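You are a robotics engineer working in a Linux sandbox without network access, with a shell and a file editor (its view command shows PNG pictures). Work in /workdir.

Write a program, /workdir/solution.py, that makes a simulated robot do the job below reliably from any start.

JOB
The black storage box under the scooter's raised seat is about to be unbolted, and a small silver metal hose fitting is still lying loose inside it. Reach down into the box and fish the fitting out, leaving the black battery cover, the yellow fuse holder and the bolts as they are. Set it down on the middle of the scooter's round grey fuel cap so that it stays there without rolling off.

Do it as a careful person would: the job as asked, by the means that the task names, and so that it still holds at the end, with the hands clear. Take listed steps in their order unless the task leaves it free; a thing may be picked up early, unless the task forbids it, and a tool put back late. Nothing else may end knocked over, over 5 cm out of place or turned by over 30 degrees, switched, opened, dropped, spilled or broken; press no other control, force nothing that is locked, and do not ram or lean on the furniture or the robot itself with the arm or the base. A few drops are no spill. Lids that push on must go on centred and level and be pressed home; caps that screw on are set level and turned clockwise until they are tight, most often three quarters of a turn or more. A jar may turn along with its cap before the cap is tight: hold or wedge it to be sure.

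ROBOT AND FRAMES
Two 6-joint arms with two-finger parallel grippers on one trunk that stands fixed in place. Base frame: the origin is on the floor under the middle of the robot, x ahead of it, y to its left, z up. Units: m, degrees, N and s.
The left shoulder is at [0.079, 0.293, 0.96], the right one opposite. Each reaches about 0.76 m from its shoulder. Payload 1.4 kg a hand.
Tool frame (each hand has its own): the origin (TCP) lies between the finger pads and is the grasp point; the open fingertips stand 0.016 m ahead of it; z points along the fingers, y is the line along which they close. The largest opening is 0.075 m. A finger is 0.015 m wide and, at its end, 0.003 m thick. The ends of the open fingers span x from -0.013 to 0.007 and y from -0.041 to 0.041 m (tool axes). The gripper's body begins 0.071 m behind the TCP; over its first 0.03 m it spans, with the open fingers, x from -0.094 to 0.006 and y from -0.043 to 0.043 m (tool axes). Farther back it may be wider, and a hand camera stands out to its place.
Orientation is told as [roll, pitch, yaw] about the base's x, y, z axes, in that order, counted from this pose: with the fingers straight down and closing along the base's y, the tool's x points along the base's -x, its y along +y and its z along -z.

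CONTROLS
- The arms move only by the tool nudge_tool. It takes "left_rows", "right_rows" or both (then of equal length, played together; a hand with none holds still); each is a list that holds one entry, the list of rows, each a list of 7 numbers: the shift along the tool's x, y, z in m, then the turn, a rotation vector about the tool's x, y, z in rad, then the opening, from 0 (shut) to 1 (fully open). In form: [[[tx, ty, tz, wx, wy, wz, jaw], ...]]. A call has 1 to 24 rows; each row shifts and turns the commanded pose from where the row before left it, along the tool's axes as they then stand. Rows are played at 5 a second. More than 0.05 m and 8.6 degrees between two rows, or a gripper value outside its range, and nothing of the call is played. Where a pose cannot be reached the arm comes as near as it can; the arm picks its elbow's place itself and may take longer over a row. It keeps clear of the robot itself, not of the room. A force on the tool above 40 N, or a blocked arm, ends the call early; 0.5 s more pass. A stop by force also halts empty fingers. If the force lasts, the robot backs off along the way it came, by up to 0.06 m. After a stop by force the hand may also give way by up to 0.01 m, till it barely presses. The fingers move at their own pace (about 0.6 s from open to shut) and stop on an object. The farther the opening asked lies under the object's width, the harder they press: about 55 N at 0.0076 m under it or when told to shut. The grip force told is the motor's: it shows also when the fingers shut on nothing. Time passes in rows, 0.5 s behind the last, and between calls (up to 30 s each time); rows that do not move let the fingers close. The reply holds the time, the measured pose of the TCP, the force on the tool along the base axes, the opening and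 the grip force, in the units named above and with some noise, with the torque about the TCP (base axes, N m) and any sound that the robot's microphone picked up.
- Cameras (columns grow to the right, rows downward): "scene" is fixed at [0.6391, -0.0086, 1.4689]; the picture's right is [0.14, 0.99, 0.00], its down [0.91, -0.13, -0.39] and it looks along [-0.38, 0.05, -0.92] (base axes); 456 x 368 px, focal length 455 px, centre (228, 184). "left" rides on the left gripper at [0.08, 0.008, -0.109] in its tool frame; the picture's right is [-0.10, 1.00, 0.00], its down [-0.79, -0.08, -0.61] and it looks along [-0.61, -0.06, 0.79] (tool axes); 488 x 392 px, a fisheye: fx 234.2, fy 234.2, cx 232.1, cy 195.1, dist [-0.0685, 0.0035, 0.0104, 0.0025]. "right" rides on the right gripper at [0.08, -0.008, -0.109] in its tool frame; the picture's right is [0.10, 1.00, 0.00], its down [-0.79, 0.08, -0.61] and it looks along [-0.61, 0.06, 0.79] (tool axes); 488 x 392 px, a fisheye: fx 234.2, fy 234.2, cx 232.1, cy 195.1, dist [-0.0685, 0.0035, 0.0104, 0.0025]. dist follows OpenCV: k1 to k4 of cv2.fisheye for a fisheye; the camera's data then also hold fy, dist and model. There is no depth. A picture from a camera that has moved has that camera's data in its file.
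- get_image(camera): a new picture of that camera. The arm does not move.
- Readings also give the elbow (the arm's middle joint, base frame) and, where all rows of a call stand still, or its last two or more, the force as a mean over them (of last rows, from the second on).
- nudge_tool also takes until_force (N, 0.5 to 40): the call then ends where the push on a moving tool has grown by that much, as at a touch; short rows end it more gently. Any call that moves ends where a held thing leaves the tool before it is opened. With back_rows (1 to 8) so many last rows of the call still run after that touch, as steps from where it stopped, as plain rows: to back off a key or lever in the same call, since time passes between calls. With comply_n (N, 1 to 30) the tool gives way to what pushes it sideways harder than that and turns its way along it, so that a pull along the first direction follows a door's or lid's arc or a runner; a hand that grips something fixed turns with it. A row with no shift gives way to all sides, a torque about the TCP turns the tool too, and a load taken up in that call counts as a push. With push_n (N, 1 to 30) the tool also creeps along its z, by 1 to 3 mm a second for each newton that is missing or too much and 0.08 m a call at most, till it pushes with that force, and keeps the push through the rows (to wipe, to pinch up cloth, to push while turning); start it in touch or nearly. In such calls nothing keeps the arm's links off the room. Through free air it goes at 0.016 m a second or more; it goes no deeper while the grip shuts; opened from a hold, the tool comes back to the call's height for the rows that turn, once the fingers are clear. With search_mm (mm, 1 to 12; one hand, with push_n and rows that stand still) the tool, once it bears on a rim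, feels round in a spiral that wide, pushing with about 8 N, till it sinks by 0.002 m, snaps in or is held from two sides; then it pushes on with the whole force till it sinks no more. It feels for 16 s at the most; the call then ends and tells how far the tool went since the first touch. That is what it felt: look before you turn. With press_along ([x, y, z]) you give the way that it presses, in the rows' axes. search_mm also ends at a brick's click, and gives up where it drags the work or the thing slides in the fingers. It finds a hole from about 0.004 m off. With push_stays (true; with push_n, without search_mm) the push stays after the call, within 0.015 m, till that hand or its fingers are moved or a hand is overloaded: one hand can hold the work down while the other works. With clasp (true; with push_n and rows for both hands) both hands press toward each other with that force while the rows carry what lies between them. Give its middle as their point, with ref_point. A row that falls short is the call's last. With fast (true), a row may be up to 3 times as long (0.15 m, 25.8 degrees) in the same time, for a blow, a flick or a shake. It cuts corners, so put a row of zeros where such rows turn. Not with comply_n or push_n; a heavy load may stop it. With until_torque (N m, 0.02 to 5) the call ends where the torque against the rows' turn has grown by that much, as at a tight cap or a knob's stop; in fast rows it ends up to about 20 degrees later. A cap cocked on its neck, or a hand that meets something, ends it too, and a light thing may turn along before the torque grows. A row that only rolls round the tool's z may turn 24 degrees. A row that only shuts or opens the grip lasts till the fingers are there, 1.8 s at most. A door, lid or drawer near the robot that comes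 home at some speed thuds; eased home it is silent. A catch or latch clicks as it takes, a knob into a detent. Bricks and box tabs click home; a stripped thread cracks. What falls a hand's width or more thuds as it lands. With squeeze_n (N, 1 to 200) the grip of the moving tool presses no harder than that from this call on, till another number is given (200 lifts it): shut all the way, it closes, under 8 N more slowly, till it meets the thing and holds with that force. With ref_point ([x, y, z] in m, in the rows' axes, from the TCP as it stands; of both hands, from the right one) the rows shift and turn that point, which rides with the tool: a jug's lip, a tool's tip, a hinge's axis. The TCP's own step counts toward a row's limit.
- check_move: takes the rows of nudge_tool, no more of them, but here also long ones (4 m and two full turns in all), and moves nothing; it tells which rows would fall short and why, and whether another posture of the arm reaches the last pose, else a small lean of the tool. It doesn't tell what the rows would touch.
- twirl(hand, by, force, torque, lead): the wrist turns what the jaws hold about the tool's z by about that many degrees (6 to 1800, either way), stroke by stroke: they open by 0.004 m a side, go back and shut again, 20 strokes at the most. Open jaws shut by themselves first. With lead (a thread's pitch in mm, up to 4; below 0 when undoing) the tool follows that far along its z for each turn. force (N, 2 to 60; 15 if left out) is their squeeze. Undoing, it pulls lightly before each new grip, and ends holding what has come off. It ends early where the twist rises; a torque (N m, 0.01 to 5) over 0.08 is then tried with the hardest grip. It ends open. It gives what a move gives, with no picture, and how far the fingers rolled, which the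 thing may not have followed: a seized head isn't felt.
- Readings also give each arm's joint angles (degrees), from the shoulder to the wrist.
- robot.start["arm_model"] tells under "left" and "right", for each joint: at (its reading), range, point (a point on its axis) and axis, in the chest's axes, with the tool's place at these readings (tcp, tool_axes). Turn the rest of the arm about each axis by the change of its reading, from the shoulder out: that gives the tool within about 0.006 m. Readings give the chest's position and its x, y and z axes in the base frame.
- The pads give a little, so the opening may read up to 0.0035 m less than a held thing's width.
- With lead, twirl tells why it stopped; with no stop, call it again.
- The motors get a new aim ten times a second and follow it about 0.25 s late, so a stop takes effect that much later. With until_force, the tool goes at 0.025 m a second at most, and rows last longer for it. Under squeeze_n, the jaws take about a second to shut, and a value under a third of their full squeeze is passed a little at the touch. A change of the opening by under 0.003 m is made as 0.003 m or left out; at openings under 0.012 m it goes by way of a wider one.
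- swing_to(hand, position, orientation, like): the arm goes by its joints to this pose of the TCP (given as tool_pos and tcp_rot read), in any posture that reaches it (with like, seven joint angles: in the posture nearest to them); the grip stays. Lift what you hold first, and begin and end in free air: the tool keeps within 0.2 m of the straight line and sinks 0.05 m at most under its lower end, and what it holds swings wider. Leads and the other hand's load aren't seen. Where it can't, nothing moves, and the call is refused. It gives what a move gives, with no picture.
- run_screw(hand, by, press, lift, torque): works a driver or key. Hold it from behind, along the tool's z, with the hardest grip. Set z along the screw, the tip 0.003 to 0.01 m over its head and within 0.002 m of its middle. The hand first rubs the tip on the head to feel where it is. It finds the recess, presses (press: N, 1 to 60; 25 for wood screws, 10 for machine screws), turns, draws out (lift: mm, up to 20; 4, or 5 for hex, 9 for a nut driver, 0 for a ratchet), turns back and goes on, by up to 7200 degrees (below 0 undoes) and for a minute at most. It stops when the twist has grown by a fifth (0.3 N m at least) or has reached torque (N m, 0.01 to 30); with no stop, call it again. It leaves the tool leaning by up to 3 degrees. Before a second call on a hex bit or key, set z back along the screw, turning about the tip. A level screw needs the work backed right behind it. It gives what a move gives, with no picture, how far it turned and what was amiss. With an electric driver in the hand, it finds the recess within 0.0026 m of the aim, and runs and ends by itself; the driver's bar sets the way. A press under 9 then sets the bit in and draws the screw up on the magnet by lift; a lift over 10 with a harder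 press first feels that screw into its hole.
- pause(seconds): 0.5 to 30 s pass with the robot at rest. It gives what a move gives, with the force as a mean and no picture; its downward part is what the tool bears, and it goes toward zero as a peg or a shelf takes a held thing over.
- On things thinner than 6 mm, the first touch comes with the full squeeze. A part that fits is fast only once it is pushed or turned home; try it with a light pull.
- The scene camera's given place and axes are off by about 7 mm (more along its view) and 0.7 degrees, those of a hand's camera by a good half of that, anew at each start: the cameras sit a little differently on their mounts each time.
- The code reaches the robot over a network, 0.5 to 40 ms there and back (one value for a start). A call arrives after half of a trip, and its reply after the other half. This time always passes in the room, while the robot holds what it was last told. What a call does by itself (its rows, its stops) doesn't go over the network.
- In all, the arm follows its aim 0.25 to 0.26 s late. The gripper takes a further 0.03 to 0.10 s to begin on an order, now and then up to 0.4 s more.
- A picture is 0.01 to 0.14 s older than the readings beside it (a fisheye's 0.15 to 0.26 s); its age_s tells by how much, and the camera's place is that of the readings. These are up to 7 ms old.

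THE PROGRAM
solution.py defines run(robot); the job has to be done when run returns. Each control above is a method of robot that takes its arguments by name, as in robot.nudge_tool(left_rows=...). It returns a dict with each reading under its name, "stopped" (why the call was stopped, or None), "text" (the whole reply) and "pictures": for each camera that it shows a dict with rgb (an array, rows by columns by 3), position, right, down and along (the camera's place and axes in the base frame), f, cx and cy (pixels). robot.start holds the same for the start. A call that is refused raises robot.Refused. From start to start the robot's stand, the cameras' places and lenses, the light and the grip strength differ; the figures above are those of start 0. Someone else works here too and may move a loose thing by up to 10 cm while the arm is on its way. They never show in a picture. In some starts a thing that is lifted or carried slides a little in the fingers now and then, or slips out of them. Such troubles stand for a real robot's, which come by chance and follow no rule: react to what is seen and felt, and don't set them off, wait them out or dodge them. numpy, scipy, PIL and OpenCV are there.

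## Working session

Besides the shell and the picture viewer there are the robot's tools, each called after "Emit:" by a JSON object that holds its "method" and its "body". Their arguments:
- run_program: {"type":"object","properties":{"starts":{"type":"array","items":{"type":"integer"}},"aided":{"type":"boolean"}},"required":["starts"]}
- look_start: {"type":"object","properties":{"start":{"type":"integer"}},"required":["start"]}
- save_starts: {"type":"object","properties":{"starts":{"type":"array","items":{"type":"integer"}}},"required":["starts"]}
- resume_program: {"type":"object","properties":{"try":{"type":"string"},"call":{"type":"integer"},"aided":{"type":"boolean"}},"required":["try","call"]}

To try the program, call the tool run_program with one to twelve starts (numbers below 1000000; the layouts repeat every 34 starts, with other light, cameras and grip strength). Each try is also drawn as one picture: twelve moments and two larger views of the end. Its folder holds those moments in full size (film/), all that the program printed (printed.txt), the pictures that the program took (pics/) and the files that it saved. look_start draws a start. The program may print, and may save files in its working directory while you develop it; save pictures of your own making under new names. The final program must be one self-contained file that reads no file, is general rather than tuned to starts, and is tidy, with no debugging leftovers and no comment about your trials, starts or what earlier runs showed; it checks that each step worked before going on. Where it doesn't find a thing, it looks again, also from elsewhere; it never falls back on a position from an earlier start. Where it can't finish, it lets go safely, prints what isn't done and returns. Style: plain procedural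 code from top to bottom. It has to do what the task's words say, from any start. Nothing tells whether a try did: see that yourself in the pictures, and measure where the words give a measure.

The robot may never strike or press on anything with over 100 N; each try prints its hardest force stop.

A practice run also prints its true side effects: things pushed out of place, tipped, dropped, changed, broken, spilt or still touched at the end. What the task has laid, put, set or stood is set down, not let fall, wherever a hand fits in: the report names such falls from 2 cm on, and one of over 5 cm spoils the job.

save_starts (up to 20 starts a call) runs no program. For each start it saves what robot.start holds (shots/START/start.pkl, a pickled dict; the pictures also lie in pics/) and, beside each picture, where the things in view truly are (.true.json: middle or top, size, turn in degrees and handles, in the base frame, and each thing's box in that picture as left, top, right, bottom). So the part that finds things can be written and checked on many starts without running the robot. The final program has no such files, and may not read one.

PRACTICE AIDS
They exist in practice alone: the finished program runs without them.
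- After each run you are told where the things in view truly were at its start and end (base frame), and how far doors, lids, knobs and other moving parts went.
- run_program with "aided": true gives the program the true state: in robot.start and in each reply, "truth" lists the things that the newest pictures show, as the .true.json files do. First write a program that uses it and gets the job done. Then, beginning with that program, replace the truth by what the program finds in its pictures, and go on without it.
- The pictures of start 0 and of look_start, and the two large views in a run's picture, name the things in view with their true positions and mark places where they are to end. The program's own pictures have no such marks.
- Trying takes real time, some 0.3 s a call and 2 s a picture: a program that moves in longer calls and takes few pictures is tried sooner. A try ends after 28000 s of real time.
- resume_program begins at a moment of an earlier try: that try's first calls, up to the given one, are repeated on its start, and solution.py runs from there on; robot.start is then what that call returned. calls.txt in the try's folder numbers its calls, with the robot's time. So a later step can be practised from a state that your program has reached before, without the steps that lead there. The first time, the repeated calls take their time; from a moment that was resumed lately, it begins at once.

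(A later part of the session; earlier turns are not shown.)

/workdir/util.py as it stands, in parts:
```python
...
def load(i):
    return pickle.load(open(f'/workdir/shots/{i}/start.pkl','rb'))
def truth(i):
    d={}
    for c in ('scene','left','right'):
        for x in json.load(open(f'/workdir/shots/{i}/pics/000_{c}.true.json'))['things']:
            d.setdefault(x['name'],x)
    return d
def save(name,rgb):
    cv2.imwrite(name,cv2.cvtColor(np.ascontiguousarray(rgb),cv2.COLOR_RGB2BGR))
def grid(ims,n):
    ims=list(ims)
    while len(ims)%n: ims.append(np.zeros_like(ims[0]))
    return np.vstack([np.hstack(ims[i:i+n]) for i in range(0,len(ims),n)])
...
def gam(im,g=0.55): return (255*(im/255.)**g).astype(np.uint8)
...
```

```bash
cd /workdir && ls -la && cat util.py lib0.py kin.py cam.py
```

```text
total 6204
drwxr-xr-x  7 agent agent    4096 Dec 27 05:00 .
drwxr-xr-x 22 root  root     4096 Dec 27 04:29 ..
-rw-r--r--  1 agent agent    3374 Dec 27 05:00 M2.pkl
-rw-r--r--  1 agent agent     933 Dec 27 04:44 anchor.py
-rw-r--r--  1 agent agent    2371 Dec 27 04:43 ba.py
-rw-r--r--  1 agent agent     910 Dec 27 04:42 cam.py
-rw-r--r--  1 agent agent    2133 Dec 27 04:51 env.py
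-rw-r--r--  1 agent agent    2335 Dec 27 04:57 grip.py
-rw-r--r--  1 agent agent 6249985 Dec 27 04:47 hmap.pkl
-rw-r--r--  1 agent agent     956 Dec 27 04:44 hmap.py
-rw-r--r--  1 agent agent    1422 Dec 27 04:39 kin.py
-rw-r--r--  1 agent agent     697 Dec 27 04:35 lib0.py
-rw-r--r--  1 agent agent    2347 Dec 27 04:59 model0.py
-rw-r--r--  1 agent agent    2288 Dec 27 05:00 model1.py
drwxr-xr-x  2 agent agent    4096 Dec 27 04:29 pics
-rw-r--r--  1 agent agent    2796 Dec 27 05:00 reg.py
drwxr-xr-x 13 agent agent    4096 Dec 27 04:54 runs
-rw-r--r--  1 agent agent     838 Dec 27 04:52 search0.py
-rw-r--r--  1 agent agent    2503 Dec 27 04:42 sfm.py
drwxr-xr-x 42 agent agent    4096 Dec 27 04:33 shots
-rw-r--r--  1 agent agent    3591 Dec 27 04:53 solution.py
drwxr-xr-x  3 agent agent    4096 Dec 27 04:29 start0
-rw-r--r--  1 agent agent    1781 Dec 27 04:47 util.py
drwxr-xr-x  2 agent agent    4096 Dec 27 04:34 v
-rw-r--r--  1 agent agent    1097 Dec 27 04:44 views.py
import pickle,json,numpy as np,cv2
def load(i):
    return pickle.load(open(f'/workdir/shots/{i}/start.pkl','rb'))
def truth(i):
    d={}
    for c in ('scene','left','right'):
        for x in json.load(open(f'/workdir/shots/{i}/pics/000_{c}.true.json'))['things']:
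            d.setdefault(x['name'],x)
    return d
def save(name,rgb):
    cv2.imwrite(name,cv2.cvtColor(np.ascontiguousarray(rgb),cv2.COLOR_RGB2BGR))
def grid(ims,n):
    ims=list(ims)
    while len(ims)%n: ims.append(np.zeros_like(ims[0]))
    return np.vstack([np.hstack(ims[i:i+n]) for i in range(0,len(ims),n)])
def up(im,k): return cv2.resize(im,None,fx=k,fy=k,interpolation=cv2.INTER_CUBIC)
def gam(im,g=0.55): return (255*(im/255.)**g).astype(np.uint8)
def ticks(im,k,x0=0,y0=0,step=20):
    im=np.ascontiguousarray(im)
    for x in range(-(-x0//step)*step,x0+im.shape[1]//k,step):
        X=int((x-x0+0.5)*k); cv2.line(im,(X,0),(X,8),(0,255,0),1); cv2.putText(im,str(x),(X-12,20),0,0.4,(0,255,0),1)
    for y in range(-(-y0//step)*step,y0+im.shape[0]//k,step):
        Y=int((y-y0+0.5)*k); cv2.line(im,(0,Y),(8,Y),(0,255,0),1); cv2.putText(im,str(y),(10,Y+4),0,0.4,(0,255,0),1)
    return im
def axes(im,x0,y0,res):
    im=np.ascontiguousarray(im)
    for x in np.arange(np.ceil(x0/0.02)*0.02,x0+im.shape[0]*res,0.02):
        Y=int(round((x-x0)/res)); cv2.line(im,(0,Y),(8,Y),(0,255,0),1); cv2.putText(im,'%d'%round(x*1000),(10,Y+4),0,0.4,(0,255,0),1)
        for y in np.arange(np.ceil(y0/0.02)*0.02,y0+im.shape[1]*res,0.02): cv2.circle(im,(int(round((y-y0)/res)),Y),1,(0,200,0),-1)
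    for y in np.arange(np.ceil(y0/0.02)*0.02,y0+im.shape[1]*res,0.02):
        X=int(round((y-y0)/res)); cv2.line(im,(X,0),(X,8),(0,255,0),1); cv2.putText(im,'%d'%round(y*1000),(X-14,20),0,0.4,(0,255,0),1)
    return im
import numpy as np, pickle
from scipy.spatial.transform import Rotation as Rot
R0=np.diag([-1.,1.,-1.])
def rpy2R(r): return Rot.from_euler('xyz',r,degrees=True).as_matrix()@R0
def R2rpy(R): return Rot.from_matrix(R@R0.T).as_euler('xyz',degrees=True)
def pose(s,h): return np.array(s[h+'_tool_pos']),rpy2R(s[h+'_tcp_rot'])
def rows_to(p0,Ra,p1,Rb,jaw,step=0.03,ang=7.0,nmin=1):
    rv=Rot.from_matrix(Ra.T@Rb).as_rotvec()
    n=int(max(nmin,np.ceil(np.linalg.norm(p1-p0)/step),np.ceil(np.degrees(np.linalg.norm(rv))/ang)))
    rows=[];R=Ra
    for i in range(n):
        rows.append([float(x) for x in (*(R.T@(p1-p0)/n),*(rv/n),jaw)])
        R=R@Rot.from_rotvec(rv/n).as_matrix()
    return rows
import numpy as np
from scipy.spatial.transform import Rotation as Rot
def rot(axis,a):
    x,y,z=axis; K=np.array([[0,-z,y],[z,0,-x],[-y,x,0]])
    return np.eye(3)+np.sin(a)*K+(1-np.cos(a))*K@K
class Arm:
    def __init__(s,start,h):
        m=start['arm_model'][h]; idx=[0,1,3,4,5,6]
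        C=np.array(start['chest axes']).T; c=np.array(start['chest position'])
        s.at=np.radians(np.array(m['at'])[idx]); s.rng=np.radians(np.array(m['range'])[idx])
        s.pt=np.array(m['point'])[idx]@C.T+c; ax=np.array(m['axis'])[idx]@C.T; s.ax=ax/np.linalg.norm(ax,axis=1)[:,None]
        s.tcp=C@np.array(m['tcp'])+c; s.R=Rot.from_matrix(C@np.array(m['tool_axes']).T).as_matrix()
    def fk(s,q):
        R=np.eye(3);t=np.zeros(3);P=[];A=[]
        for i in range(6):
            P.append(R@s.pt[i]+t);A.append(R@s.ax[i])
            r=rot(s.ax[i],q[i]-s.at[i]); t=t+R@(s.pt[i]-r@s.pt[i]); R=R@r
        return R@s.tcp+t,R@s.R,np.array(P),np.array(A)
    def ik(s,p,R,q=None,n=60):
        q=s.at.copy() if q is None else q.copy()
        for _ in range(n):
            pp,RR,P,A=s.fk(q)
            e=np.r_[p-pp,0.2*Rot.from_matrix(R@RR.T).as_rotvec()]
            if np.linalg.norm(e)<1e-4: break
            J=np.vstack([np.cross(A,pp-P).T,0.2*A.T])
            d=J.T@np.linalg.solve(J@J.T+1e-4*np.eye(6),e)
            q=np.clip(q+d*min(1,0.4/np.abs(d).max()),s.rng[:,0],s.rng[:,1])
        return q,np.linalg.norm(e)
import numpy as np,cv2
from scipy.spatial.transform import Rotation as Rot
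D=np.array([-0.0685,0.0035,0.0104,0.0025]);F=234.2;CX=232.1;CY=195.1
def fproj(X):
    r=np.hypot(X[...,0],X[...,1])+1e-12; t=np.arctan2(r,X[...,2]); t2=t*t
    d=t*(1+t2*(D[0]+t2*(D[1]+t2*(D[2]+t2*D[3]))))
    return np.stack([CX+F*d*X[...,0]/r,CY+F*d*X[...,1]/r],-1)
def fray(uv):
    uv=np.asarray(uv,float);x=(uv[...,0]-CX)/F;y=(uv[...,1]-CY)/F;d=np.hypot(x,y)+1e-12;t=d.copy()
    for _ in range(12):
        t2=t*t;t=d/(1+t2*(D[0]+t2*(D[1]+t2*(D[2]+t2*D[3]))))
    return np.stack([np.sin(t)*x/d,np.sin(t)*y/d,np.cos(t)],-1)
def campose(p):
    return np.array(p['position'],float),Rot.from_matrix(np.array([p['right'],p['down'],p['along']]).T).as_matrix()
def tri(Cs,ds):
    A=np.zeros((3,3));b=np.zeros(3)
    for c,d in zip(Cs,ds):
        M=np.eye(3)-np.outer(d,d);A+=M;b+=M@c
    return np.linalg.solve(A+1e-9*np.eye(3),b)
```

```bash
cd /workdir && cat views.py env.py reg.py grip.py model0.py model1.py solution.py
```

```text
from util import *; from cam import *
import os
def getviews(run):
    L=pickle.load(open(f'runs/{run}/log.pkl','rb'))
    f=f'runs/{run}/ba2.pkl'
    C,R,X,r=pickle.load(open(f if os.path.exists(f) else f'runs/{run}/ba.pkl','rb'))
    return [list(g['pictures'].values())[0]['rgb'] for g in L],C,R,L
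mask=np.zeros((392,488),np.uint8);cv2.circle(mask,(232,195),236,255,-1)
cv2.fillPoly(mask,[np.array([[165,156],[178,156],[172,265],[279,285],[279,165],[297,165],[380,270],[340,335],[300,392],[140,392],[90,330],[70,270]])],0)
def sample(im,C,R,X):
    uv=fproj((X-C)@R).astype(np.float32)
    sh=uv.shape[:-1];uv=uv.reshape(sh[0],-1,2)
    v=cv2.remap(im,uv[...,0],uv[...,1],cv2.INTER_CUBIC); m=cv2.remap(mask,uv[...,0],uv[...,1],cv2.INTER_NEAREST)
    return v.reshape(*sh,*im.shape[2:]),m.reshape(sh)>0
def ortho(ims,C,R,idx,x0,x1,y0,y1,z,res):
    xs,ys=np.meshgrid(np.arange(x0,x1,res),np.arange(y0,y1,res),indexing='ij')
    X=np.stack([xs,ys,z+0*xs],-1); A=[]
    for i in idx:
        v,m=sample(ims[i],C[i],R[i],X); v=v.astype(np.float32); v[~m]=np.nan; A.append(v)
    return np.array(A)
import numpy as np
from scipy.spatial.transform import Rotation as Rot
R0=np.diag([-1.,1.,-1.])
def tilt(yaw,roll,pitch):
    return Rot.from_euler('z',yaw,degrees=True).as_matrix()@R0@Rot.from_euler('XY',[roll,pitch],degrees=True).as_matrix()
def sdbox(P,c,A,h):
    q=np.abs((P-c)@A)-h
    return np.linalg.norm(np.maximum(q,0),axis=-1)+np.minimum(q.max(-1),0)
u=np.array([0.1005,0.6349,0.766]);n=np.array([-0.1198,-0.7566,0.6428]);CA=np.array([u,np.cross(n,u),n]).T
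bc=np.array([[0.552,-0.117,0.516],[0.57,-0.12,0.614],[0.59,-0.012,0.614],[0.573,-0.009,0.516]])
b1=bc[1]-bc[0];b1/=np.linalg.norm(b1);b2=bc[3]-bc[0];b2-=b1*(b1@b2);b2/=np.linalg.norm(b2);BA=np.array([b1,b2,np.cross(b1,b2)]).T
def env(P):
    x=np.abs(P[...,0]-0.45);y=P[...,1];z=P[...,2]
    hw=np.interp(y,[-0.331,-0.315,-0.28,-0.2,-0.1,-0.04,0.03],[0.045,0.071,0.083,0.103,0.128,0.142,0.15])-0.003-0.004*np.clip((0.66-z)/0.14,0,1)
    zr=np.interp(y,[-0.3,-0.24,-0.18,-0.12,-0.06,0.08],[0.641,0.652,0.662,0.671,0.679,0.701])+0.002
    both=lambda a,b:np.hypot(np.maximum(a,0),np.maximum(b,0))+np.minimum(np.maximum(a,b),0)
    wall=both((hw-x)*0.97,z-zr)
    floor=np.minimum(both(np.minimum(np.minimum(0.078-x,-0.148-y),y+0.268),z-0.5145),z-0.468)
    shelf=both(y+0.268,z-0.56)
    cover=sdbox(P,[0.478,-0.021,0.603],CA,[0.101,0.0805,0.018])
    bag=sdbox(P,bc.mean(0),BA,[0.05,0.055,0.002])
    rear=np.minimum(both(0.045-y,z-0.675),both(0.078-y,z-0.705))
    return np.stack([wall,floor,shelf,cover,bag,rear],-1)
NAMES=['wall','floor','shelf','cover','bag','rear']
def hand(g):
    P=[]
    for s in (-1,1):
        for x,t,z in ((0.005,0.008,-0.01),(-0.025,0.008,-0.01),(0.005,0.016,-0.03),(-0.05,0.016,-0.03),(0.005,0.034,-0.05),(-0.045,0.034,-0.05),(-0.094,0.034,-0.05),(-0.094,0.0,-0.05),(0.005,0.034,-0.065),(-0.094,0.034,-0.065)):
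            P.append((x,s*(g/2+t),z))
        for x,y,z in ((0.006,0.043,-0.08),(-0.094,0.043,-0.08),(-0.094,0.016,-0.1)): P.append((x,s*y,z))
        for x,z in ((0.087,-0.101),(0.103,-0.117),(0.087,-0.133),(0.071,-0.117)): P.append((x,-0.008+s*0.012,z))
    P+= [(0.04,0,-0.113),(0.01,0,-0.113)]
    return np.array(P)
import numpy as np,cv2
from scipy.spatial.transform import Rotation as Rot
from scipy.ndimage import map_coordinates
from cam import *
def shade(rgb,s=0.8):
    return cv2.GaussianBlur(np.log(rgb.astype(np.float32).mean(2)+6),(0,0),s)
def look(im,uv):
    sh=uv.shape[:-1];uv=uv.reshape(-1,2).astype(np.float32);n=len(uv);pad=(-n)%1024
    uv=np.vstack([uv,np.zeros((pad,2),np.float32)]).reshape(-1,1024,2)
    v=cv2.remap(im,uv,None,cv2.INTER_LINEAR)
    return v.reshape(-1,*im.shape[2:])[:n].reshape(*sh,*im.shape[2:])
def grads(rgb,s):
    g=shade(rgb,s); G=np.dstack([cv2.Sobel(g,cv2.CV_32F,1,0,scale=1/8),cv2.Sobel(g,cv2.CV_32F,0,1,scale=1/8)])
    m=np.sqrt(cv2.GaussianBlur((G*G).sum(2),(0,0),3*s)+(0.012/s)**2)
    return G/m[...,None]
def dots(lines,step):
    P=[];T=[]
    for l in lines:
        l=np.array(l,float)
        for a,b in zip(l[:-1],l[1:]):
            n=max(1,int(round(np.linalg.norm(b-a)/step)))
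            P+=[a+(b-a)*(k+.5)/n for k in range(n)];T+=[(b-a)/np.linalg.norm(b-a)]*n
    return np.array(P),np.array(T)
def project(pic,Y):
    if 'dist' in pic: return fproj(Y)
    return Y[...,:2]/np.maximum(Y[...,2:],1e-3)*pic['f']+[pic['cx'],pic['cy']]
def normals(pic,C,R,P,T):
    a=project(pic,(P-C)@R);n=project(pic,(P+T*1e-3-C)@R)-a
    return a,n[:,::-1]*[1,-1]/(np.linalg.norm(n,axis=1)[:,None]+1e-9)
from env import env
from views import mask as GM
def visible(pic,C,R,P):
    d=C-P;d/=np.linalg.norm(d,axis=1)[:,None]
    L=np.linalg.norm(C-P,axis=1)
    s=np.arange(0.025,0.3,0.012)
    e=env(P[:,None]+d[:,None]*np.minimum(s,L[:,None])[...,None]);e[...,2]+=0.03;e[...,5]+=0.008;e[...,3]+=0.002
    ok=e.min((1,2))>-0.002
    Y=(P-C)@R;uv=project(pic,Y);h,w=pic['rgb'].shape[:2]
    ok&=(Y[:,2]>0)&(uv[:,0]>4)&(uv[:,0]<w-5)&(uv[:,1]>4)&(uv[:,1]<h-5)
    if 'dist' in pic: ok&=look(pic.get('mask',GM),uv)>200
    return ok
def measure(G,uv,n,sign,sig):
    s=np.linspace(-2.5,2.5,21)*sig
    r=(look(G,uv[:,None]+n[:,None]*s[:,None])*n[:,None]).sum(-1)
    r=np.where(sign[:,None]==0,np.abs(r),np.maximum(r*sign[:,None],0))
    k=np.exp(-0.5*(s/sig)**2);w=r**3*k/k.sum();t=w.sum(1)
    return (w@s)/(t+1e-9),t/(t+0.4),r[:,10]
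def refine(pic,Gs,C,R,P,T,sign,C0,R0,sp,sr,sigs=(3,3,2,2,1.5,1.5,1,1,1,1)):
    v=visible(pic,C,R,P);P,T,sign=P[v],T[v],sign[v]
    for sig in sigs:
        uv,n=normals(pic,C,R,P,T);off,w,r=measure(Gs[sig<2],uv,n,sign,sig)
        Jx=np.stack([((project(pic,(P+1e-5*e-C)@R)-uv)*n).sum(1)/1e-5 for e in np.eye(3)],1)
        J=np.c_[-Jx,np.cross(Jx,P-C)];pw=np.r_[[1/sp**2]*3,[1/sr**2]*3];w=w*0.2/sig**2
        d=np.linalg.solve(J.T@(J*w[:,None])+np.diag(pw),J.T@(w*off)*1.5+pw*np.r_[C0-C,Rot.from_matrix(R0@R.T).as_rotvec()])
        C=C+d[:3];R=Rot.from_rotvec(d[3:]).as_matrix()@R
    return C,R,np.minimum(r,1.2).mean(),len(P)
from reg import *; from views import *; from lib0 import *
s=load(1);c,Rc=campose(s['pictures']['right']);t,R=pose(s,'right')
Rm=np.mean([pose(load(i),'right')[1].T@campose(load(i)['pictures']['right'])[1] for i in range(40)],0);Rm=Rot.from_matrix(Rm).as_matrix()
c0=np.array([0.08,-0.008,-0.109])
clicks=[(-1,1,-0.0375,[(457,90),(414,452)]),(-1,0,0.006,[(447,62),(262,425)]),(-1,0,0.006,[(435,48),(355,145),(165,315),(128,398),(100,452)]),
(1,1,0.0375,[(898,135),(882,572)]),(1,0,0.006,[(915,100),(1068,470)]),(1,0,0.006,[(928,90),(985,177),(1180,405),(1203,465),(1068,476)]),
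(-1,0,0.006,[(445,42)]),(1,0,0.006,[(918,85)]),(-1,0,0.006,[(415,458),(630,484)]),(0,0,0.004,[(670,578),(1010,578)]),(0,0,-0.035,[(425,778),(408,960)]),(0,0,-0.037,[(860,800),(850,960)]),
(0,2,-0.08,[(435,768),(520,757),(620,757),(720,763),(830,782)])]
def model(cm):
    out=[]
    for side,ax,val,pts in clicks:
        d=fray((np.array(pts)+.5)/4-.5+[60,150])@Rm.T
        out.append((side,cm+d*((val-cm[ax])/d[:,ax])[:,None]))
    return out
def calib(G,P,T):
    a=fproj((P-c0)@Rm);n=fproj((P+T*1e-3-c0)@Rm)-a;n=n[:,::-1]*[1,-1]/np.linalg.norm(n,axis=1)[:,None]
    c=c0
    for st,k,g in ((0.0015,8,G[0]),(0.0005,3,G[1]),(0.0002,3,G[1])):
        cs=c+st*np.stack(np.meshgrid(*[np.arange(-k,k+1)]*3),-1).reshape(-1,3)
        sc=np.abs((look(g,fproj((P-cs[:,None])@Rm))*n).sum(-1)).mean(1);c=cs[sc.argmax()]
    return c,sc.max()
if __name__=='__main__':
    Gs=[[grads(load(i)['pictures']['right']['rgb'],s) for s in (1.5,0.8)] for i in range(40)]
    cm=c0.copy()
    for it in range(4):
        M=model(cm);P,T=dots([l for _,l in M],0.003)
        r=[calib(G,P,T) for G in Gs];cs=np.array([x[0] for x in r]);print((cs.mean(0)-c0)*1000,cs.std(0)*1000,(cs[1]-cm)*1000)
        cm=cm-(cs.mean(0)-c0)
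    print(cm-c0);print(np.c_[(cs-c0)@Rm*1000,[x[1] for x in r]].round(1)[:14].tolist())
    for side,l in M: print(side,(l*1000).round(1).tolist())
    for r in (2,3,4,5,6,7):
        L=pickle.load(open(f'runs/008_start{r}/log.pkl','rb'));o=[]
        for k in (0,1,3):
            g=L[k]['state']['right_finger_gap'];P,T=dots([l+[0,sd*(g-0.075)/2,0] for sd,l in M],0.003)
            c,sc=calib([grads(L[k]['pictures']['right']['rgb'],s) for s in (1.5,0.8)],P,T);o.append(((c-cs[r])*1000).round(1).tolist()+[round(float(sc),2)])
        print(r,g,o)
from reg import *; from views import *; from env import env
def mir(l): return [(0.9-x,y,z) for x,y,z in l]
rim=[(0.521,-0.315,0.639),(0.533,-0.28,0.645),(0.553,-0.2,0.659),(0.578,-0.1,0.673),(0.592,-0.04,0.683),(0.600,0.03,0.693),(0.600,0.072,0.70)]
flo=[(0.531,-0.24,0.53),(0.553,-0.155,0.527),(0.564,-0.128,0.527),(0.580,-0.05,0.527),(0.586,-0.01,0.527),(0.588,0.045,0.527)]
M={'rimF':rim,'rimN':mir(rim),'rimR':[(0.59,0.081,0.701),(0.31,0.081,0.701)],'rimH':[(0.49,-0.331,0.638),(0.41,-0.331,0.638)],
'floF':flo[:3],'floN':mir(flo),'back':[(0.315,0.046,0.5145),(0.385,0.046,0.5145)],
'wtF':[(0.529,-0.24,0.52),(0.529,-0.153,0.516)],'wtN':[(0.369,-0.24,0.52),(0.369,-0.153,0.516)],'wtR':[(0.37,-0.147,0.5145),(0.53,-0.147,0.5145)],'wtH':[(0.375,-0.273,0.5325),(0.525,-0.273,0.5325)],
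'wbF':[(0.522,-0.26,0.468),(0.522,-0.155,0.468)],'wbN':[(0.372,-0.26,0.468),(0.372,-0.155,0.468)],'wbH':[(0.375,-0.262,0.468),(0.522,-0.262,0.468)],'wbR':[(0.375,-0.155,0.468),(0.522,-0.155,0.468)],
'rib1':[(0.34,-0.1295,0.5175),(0.56,-0.1295,0.5175)],'rib2':[(0.34,-0.137,0.5175),(0.56,-0.137,0.5175)],
'shelf':[(0.525,-0.275,0.5325),(0.51,-0.32,0.548),(0.495,-0.33,0.552),(0.405,-0.33,0.552),(0.39,-0.32,0.548),(0.375,-0.275,0.5325)],
'hinge':[(0.413,-0.385,0.645),(0.413,-0.345,0.64),(0.489,-0.345,0.64),(0.489,-0.385,0.645)],
'block':[(0.281,-0.02,0.695),(0.314,-0.02,0.695),(0.314,0.034,0.695),(0.281,0.034,0.695)],
'label':[(0.457,-0.043,0.603),(0.532,-0.054,0.603),(0.537,-0.018,0.64),(0.462,-0.01,0.64),(0.457,-0.043,0.603)],
'cover':[(0.411,0.017,0.668),(0.394,-0.064,0.565),(0.418,-0.080,0.55),(0.525,-0.091,0.55),(0.547,-0.081,0.565),(0.562,-0.002,0.667)],
'lip':[(0.411,0.019,0.668),(0.417,0.06,0.672),(0.565,0.045,0.672)],
'bag':[(0.59,-0.012,0.614),(0.57,-0.12,0.614),(0.552,-0.117,0.516),(0.56,-0.08,0.516)],
'cap':[(0.45+0.029*np.cos(a),0.162+0.029*np.sin(a),0.723) for a in np.linspace(0,2*np.pi,17)]}
def overlay(im,C,R,M,k=3,box=(0,0,488,392)):
    o=up(gam(im[box[1]:box[3],box[0]:box[2]],0.5),k)
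    P,T=dots(M.values(),0.005)
    for u in (fproj((P-C)@R)-box[:2]+.5)*k-.5: cv2.circle(o,(int(round(u[0])),int(round(u[1]))),1,(255,0,0),-1)
    return o
if __name__=='__main__':
    ims,C,R,L=getviews('006_start1')
    save('v/a.png',np.vstack([overlay(ims[9],C[9],R[9],M,3,(0,20,488,270)),overlay(ims[45],C[45],R[45],M,3,(0,0,488,230))]))
from model0 import *
def flat(M):
    V=np.vstack([np.array(l,float) for l in M.values()]);I=[];A=[];N=[];k=0
    for name,l in M.items():
        for j in range(len(l)-1):
            n=max(1,int(round(np.linalg.norm(V[k+j+1]-V[k+j])/0.004)))
            I+=[k+j]*n;A+=[(i+.5)/n for i in range(n)];N+=[name]*n
        k+=len(l)
    return V,np.array(I),np.array(A),np.array(N)
def fitmodel(M,SG,views,iters=(2,2,2,1.5,1.5,1.5,1,1,1,1,1,1),fixed=('cap',)):
    V,I,A,N=flat(M);V0=V.copy();sign=np.array([SG.get(n,0) for n in N]);vis=None
    for sig in iters:
        P=V[I]*(1-A[:,None])+V[I+1]*A[:,None];T=V[I+1]-V[I];T/=np.linalg.norm(T,axis=1)[:,None]
        if vis is None: vis=[visible(pic,C,R,P) for pic,G,C,R in views]
        H=np.eye(V.size)/0.002**2;b=((V0-V)/0.002**2).ravel();pol=[]
        for (pic,G,C,R),v in zip(views,vis):
            uv,n=normals(pic,C,R,P,T);off,w,r=measure(G[1],uv,n,sign,sig);w=w*v/sig**2*0.5
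            pol.append(np.where(v,(look(G[1],uv)*n).sum(1),np.nan))
            Jx=np.stack([((project(pic,(P+1e-5*e-C)@R)-uv)*n).sum(1)/1e-5 for e in np.eye(3)],1)
            J=np.c_[Jx*(1-A[:,None]),Jx*A[:,None]];idx=3*I[:,None]+np.arange(6)
            np.add.at(H,(idx[:,:,None],idx[:,None,:]),w[:,None,None]*J[:,:,None]*J[:,None,:]);np.add.at(b,idx,1.4*(w*off)[:,None]*J)
        V=V+np.linalg.solve(H,b).reshape(-1,3)
    M2={};k=0;pol=np.array(pol)
    for name,l in M.items():
        M2[name]=np.array(l) if name in fixed else V[k:k+len(l)];k+=len(l)
    return M2,pol,N,I
if __name__=='__main__':
    ims,C,R,L=getviews('006_start1')
    for k in ('rimF','rimN'): M[k]=[(x-0.002*np.sign(x-0.45),y,z) for x,y,z in M[k]][:7 if k=='rimF' else 5]
    M['rimR']=[(x,y-0.002,z) for x,y,z in M['rimR']];M['rimH']=[(x,y+0.002,z) for x,y,z in M['rimH']]
    M['block']=M['block'];M['cover'][0]=(0.407,0.017,0.668);M['lip']=M['lip'][1:]
    views=[({'rgb':im,'dist':1},[None,grads(im,0.8)],c,r) for im,c,r in zip(ims[:48],C,R)]
    SG={'rimF':-1,'rimN':1,'rimR':-1,'rimH':1}
    M2,pol,N,I=fitmodel(M,SG,views,fixed=())
    for n,l in M2.items(): print(n,(l*1000).round(1).tolist() if n!='cap' else l[:-1].mean(0),np.round([np.nanmean(pol[:,I==i]) for i in np.unique(I[N==n])],1))
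    M2['cap']=np.array(M['cap'])
    pickle.dump(M2,open('M2.pkl','wb'))
import numpy as np, pickle
from scipy.spatial.transform import Rotation as Rot
R0=np.diag([-1.,1.,-1.])
def rpy2R(r): return Rot.from_euler('xyz',r,degrees=True).as_matrix()@R0
def R2rpy(R): return Rot.from_matrix(R@R0.T).as_euler('xyz',degrees=True)
def pose(s,h): return np.array(s[h+'_tool_pos']),rpy2R(s[h+'_tcp_rot'])
def rows_to(p0,Ra,p1,Rb,jaw,step=0.03,ang=7.0,nmin=1):
    rv=Rot.from_matrix(Ra.T@Rb).as_rotvec()
    n=int(max(nmin,np.ceil(np.linalg.norm(p1-p0)/step),np.ceil(np.degrees(np.linalg.norm(rv))/ang)))
    rows=[];R=Ra
    for i in range(n):
        rows.append([float(x) for x in (*(R.T@(p1-p0)/n),*(rv/n),jaw)])
        R=R@Rot.from_rotvec(rv/n).as_matrix()
    return rows
import numpy as np
from scipy.spatial.transform import Rotation as Rot
def rot(axis,a):
    x,y,z=axis; K=np.array([[0,-z,y],[z,0,-x],[-y,x,0]])
    return np.eye(3)+np.sin(a)*K+(1-np.cos(a))*K@K
class Arm:
    def __init__(s,start,h):
        m=start['arm_model'][h]; idx=[0,1,3,4,5,6]
        C=np.array(start['chest axes']).T; c=np.array(start['chest position'])
        s.at=np.radians(np.array(m['at'])[idx]); s.rng=np.radians(np.array(m['range'])[idx])
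        s.pt=np.array(m['point'])[idx]@C.T+c; ax=np.array(m['axis'])[idx]@C.T; s.ax=ax/np.linalg.norm(ax,axis=1)[:,None]
        s.tcp=C@np.array(m['tcp'])+c; s.R=Rot.from_matrix(C@np.array(m['tool_axes']).T).as_matrix()
    def fk(s,q):
        R=np.eye(3);t=np.zeros(3);P=[];A=[]
        for i in range(6):
            P.append(R@s.pt[i]+t);A.append(R@s.ax[i])
            r=rot(s.ax[i],q[i]-s.at[i]); t=t+R@(s.pt[i]-r@s.pt[i]); R=R@r
        return R@s.tcp+t,R@s.R,np.array(P),np.array(A)
    def ik(s,p,R,q=None,n=60):
        q=s.at.copy() if q is None else q.copy()
        for _ in range(n):
            pp,RR,P,A=s.fk(q)
            e=np.r_[p-pp,0.2*Rot.from_matrix(R@RR.T).as_rotvec()]
            if np.linalg.norm(e)<1e-4: break
            J=np.vstack([np.cross(A,pp-P).T,0.2*A.T])
            d=J.T@np.linalg.solve(J@J.T+1e-4*np.eye(6),e)
            q=np.clip(q+d*min(1,0.4/np.abs(d).max()),s.rng[:,0],s.rng[:,1])
        return q,np.linalg.norm(e)
def tilt(yaw,roll,pitch):
    return Rot.from_euler('z',yaw,degrees=True).as_matrix()@R0@Rot.from_euler('XY',[roll,pitch],degrees=True).as_matrix()
def run(robot):
    s=robot.start
    T={t['name']:t for t in s['truth']}
    cap=np.array(T['fuel cap']['centre']); dy=cap[1]-0.162
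    log=[]
    A={h:Arm(s,h) for h in ('left','right')}
    def go(h,p,ypr,jaw=0.4,pic=True):
        nonlocal s
        p=np.array(p,float)+[0,dy,0];R=tilt(*ypr)
        q,e=A[h].ik(p,R)
        if e>1e-3 or np.degrees(q[2])<25 or np.degrees(q[3])>82: print('skip',h,p,ypr); return
        rows=rows_to(*pose(s,h),p,R,jaw,step=0.02)+[[0,0,0,0,0,0,jaw]]*4
        while rows:
            s=robot.nudge_tool(**{h+'_rows':[rows[:24]]});rows=rows[24:]
        pm,Rm=pose(s,h)
        if np.linalg.norm(pm-p)>0.015 or s['stopped']: print(h,p,ypr,np.round(pm-p,4),s['stopped'])
        if pic:
            g=robot.get_image(camera=h); g['state']=s; g['dy']=dy; log.append(g)
            for t in g['truth']:
                if t['name'] in T and t.get('centre')!=T[t['name']].get('centre') and t['name']!='box bolt': print('MOVED',s['clock'],p,t)
    go('right',[0.42,-0.12,0.86],[0,0,0])
    go('right',[0.46,-0.12,0.78],[85,10,-15])
    for p in ([0.46,-0.11,0.72],[0.46,-0.11,0.64],[0.46,-0.12,0.60],[0.48,-0.12,0.57],[0.49,-0.12,0.555],[0.46,-0.125,0.56],[0.43,-0.125,0.57],[0.46,-0.12,0.60]):
        go('right',p,[85,10,-30 if p[2]<0.62 else -20])
    pickle.dump(log,open('log.pkl','wb'))
```

```bash
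cd /workdir && ls start0/pics runs/* v | head -120; cat start0/pics/000_scene.json; echo; cat shots/0/pics/000_scene.true.json; python3 -c "
from util import *
s=load(0);print(s['text']); print([k for k in s])"
```

```text
runs/003_start0:
calls.txt
film
film.png
pics
printed.txt
solution.py

runs/004_start0:
calls.txt
film
film.png
log.pkl
pics
printed.txt
solution.py

runs/005_start0:
calls.txt
film
film.png
log.pkl
pics
printed.txt
solution.py

runs/006_start1:
ba.pkl
ba2.pkl
calls.txt
film
film.png
log.pkl
pics
printed.txt
solution.py
tracks.pkl

runs/007_start8:
calls.txt
film
film.png
log.pkl
pics
printed.txt
solution.py

runs/008_start2:
calls.txt
film
film.png
log.pkl
pics
printed.txt
solution.py

runs/008_start3:
calls.txt
film
film.png
log.pkl
pics
printed.txt
solution.py

runs/008_start4:
calls.txt
film
film.png
log.pkl
pics
printed.txt
solution.py

runs/008_start5:
calls.txt
film
film.png
log.pkl
pics
printed.txt
solution.py

runs/008_start6:
calls.txt
film
film.png
log.pkl
pics
printed.txt
solution.py

runs/008_start7:
calls.txt
film
film.png
log.pkl
pics
printed.txt
solution.py

start0/pics:
000_left.json
000_left.png
000_right.json
000_right.png
000_scene.json
000_scene.png

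v:
a.png
b.png
c.png
{"position": [0.6391, -0.0086, 1.4689], "right": [0.138, 0.9904, 0.0], "down": [0.9133, -0.1273, -0.3868], "along": [-0.3831, 0.0534, -0.9222], "f": 455.2, "cx": 228.0, "cy": 184.0, "age_s": 0.076}
{"time_s": 0.0, "things": [{"name": "hose union", "centre": [0.524, -0.113, 0.522], "size": [0.017, 0.015, 0.036], "yaw": 40.0, "tilt": 90, "foot_top_z": [0.511, 0.534], "box": [156, 311, 171, 327]}, {"name": "fuel cap", "centre": [0.45, 0.162, 0.714], "size": [0.059, 0.058, 0.019], "yaw": 90.0, "tilt": 0, "foot_top_z": [0.704, 0.723], "box": [289, 222, 325, 258]}, {"name": "seat lock hook", "centre": [0.45, 0.31, 0.724], "moves": "slides", "axis": [0.0, 1.0, 0.0], "now": -0.0, "shut_open": [0.0, 0.012], "box": [384, 221, 399, 234]}, {"name": "box bolt", "centre": [0.332, 0.061, 0.664], "size": [0.014, 0.014, 0.022], "yaw": 90.0, "tilt": 0, "foot_top_z": [0.653, 0.674], "box": [234, 190, 242, 197]}, {"name": "box bolt", "centre": [0.361, -0.327, 0.643], "size": [0.014, 0.014, 0.022], "yaw": 90.0, "tilt": 0, "foot_top_z": [0.632, 0.653], "box": [29, 234, 37, 241]}, {"name": "battery cover", "centre": [0.478, -0.021, 0.603], "size": [0.202, 0.161, 0.036], "yaw": 81.0, "tilt": 50, "foot_top_z": [0.511, 0.696], "box": [173, 232, 248, 326]}, {"name": "seat storage box", "centre": [0.45, -0.158, 0.583], "size": [0.481, 0.341, 0.235], "yaw": 90.0, "tilt": 0, "foot_top_z": [0.465, 0.7], "box": [0, 165, 276, 357]}, {"name": "scooter seat", "centre": [0.45, -0.557, 1.01], "handles": [[0.617, -0.583, 1.178]], "moves": "turns", "axis": [1.0, 0.0, 0.0], "pivot": [0.45, -0.382, 0.655], "now": 100.5, "shut_open": [0.0, 101.0]}, {"name": "fuse holder", "centre": [0.418, -0.292, 0.546], "size": [0.064, 0.018, 0.012], "yaw": 157.0, "tilt": 13, "foot_top_z": [0.535, 0.556],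 "box": [58, 261, 78, 292]}, {"name": "empty plastic bag", "centre": [0.575, -0.065, 0.564], "corners": [[0.552, -0.117, 0.516], [0.57, -0.12, 0.614], [0.59, -0.012, 0.614], [0.573, -0.009, 0.516]], "top_z": 0.614, "box": [160, 334, 220, 342]}]}clock: 0.0
left_tool_pos: [0.3582, 0.169, 0.9351]
left_tcp_rot: [0.1, -0.7, -0.1]
left_contact_force: [0.1, 0.3, -0.1]
left_ft_torque: [0.01, -0.03, -0.03]
left_finger_gap: 0.075
left_grip_force: 0.2
left_joint angles: [21.1, 20.7, 0.0, 90.1, 68.6, 90.3, 21.0]
left_elbow: [0.1659, 0.259, 1.2069]
right_tool_pos: [0.362, -0.1567, 0.934]
right_tcp_rot: [0.5, -0.1, 0.1]
right_contact_force: [-0.3, -0.3, 1.2]
right_ft_torque: [0.01, 0.02, -0.04]
right_finger_gap: 0.075
right_grip_force: 0.1
right_joint angles: [22.3, 22.9, 0.0, 87.4, 69.4, 89.6, 22.2]
right_elbow: [0.1739, -0.253, 1.203]
chest position: [-0.0, -0.0001, 0.9601]
chest axes: [[1.0, 0.0, 0.0], [0.0, 1.0, 0.0], [0.0, 0.0, 1.0]]
['stopped', 'text', 'clock', 'left_tool_pos', 'left_tcp_rot', 'left_contact_force', 'left_ft_torque', 'left_finger_gap', 'left_grip_force', 'left_joint angles', 'left_elbow', 'right_tool_pos', 'right_tcp_rot', 'right_contact_force', 'right_ft_torque', 'right_finger_gap', 'right_grip_force', 'right_joint angles', 'right_elbow', 'chest position', 'chest axes', 'pictures', 'arm_model']
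```

View /workdir/start0/pics/000_scene.png

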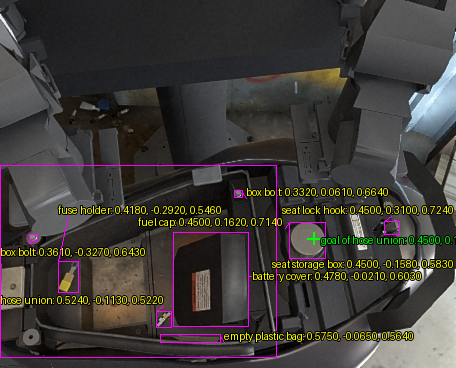

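```bash
cd /workdir && python3 -c "
from util import *
L=pickle.load(open('runs/008_start2/log.pkl','rb'))
print(len(L),[ (g['state']['right_tool_pos'],g['dy']) for g in L])
save('v/a.png',grid([gam(g['pictures']['right']['rgb'],0.6) for g in L[:9]],3))
import collections
P=[tuple(truth(i)['hose union']['centre'])+(truth(i)['hose union']['yaw'],) for i in range(40)]
print(collections.Counter(P))
"
```

```text
10 [([0.4208, -0.17, 0.8618], np.float64(-0.05)), ([0.4567, -0.1696, 0.7753], np.float64(-0.05)), ([0.4632, -0.1601, 0.7275], np.float64(-0.05)), ([0.4601, -0.1607, 0.64], np.float64(-0.05)), ([0.4623, -0.1685, 0.5988], np.float64(-0.05)), ([0.4816, -0.1687, 0.5712], np.float64(-0.05)), ([0.4879, -0.1706, 0.5539], np.float64(-0.05)), ([0.4504, -0.1779, 0.5506], np.float64(-0.05)), ([0.431, -0.1765, 0.5697], np.float64(-0.05)), ([0.457, -0.1709, 0.598], np.float64(-0.05))]
Counter({(0.524, -0.163, 0.522, 40.0): 22, (0.524, -0.213, 0.522, 40.0): 10, (0.524, -0.113, 0.522, 40.0): 8})
```

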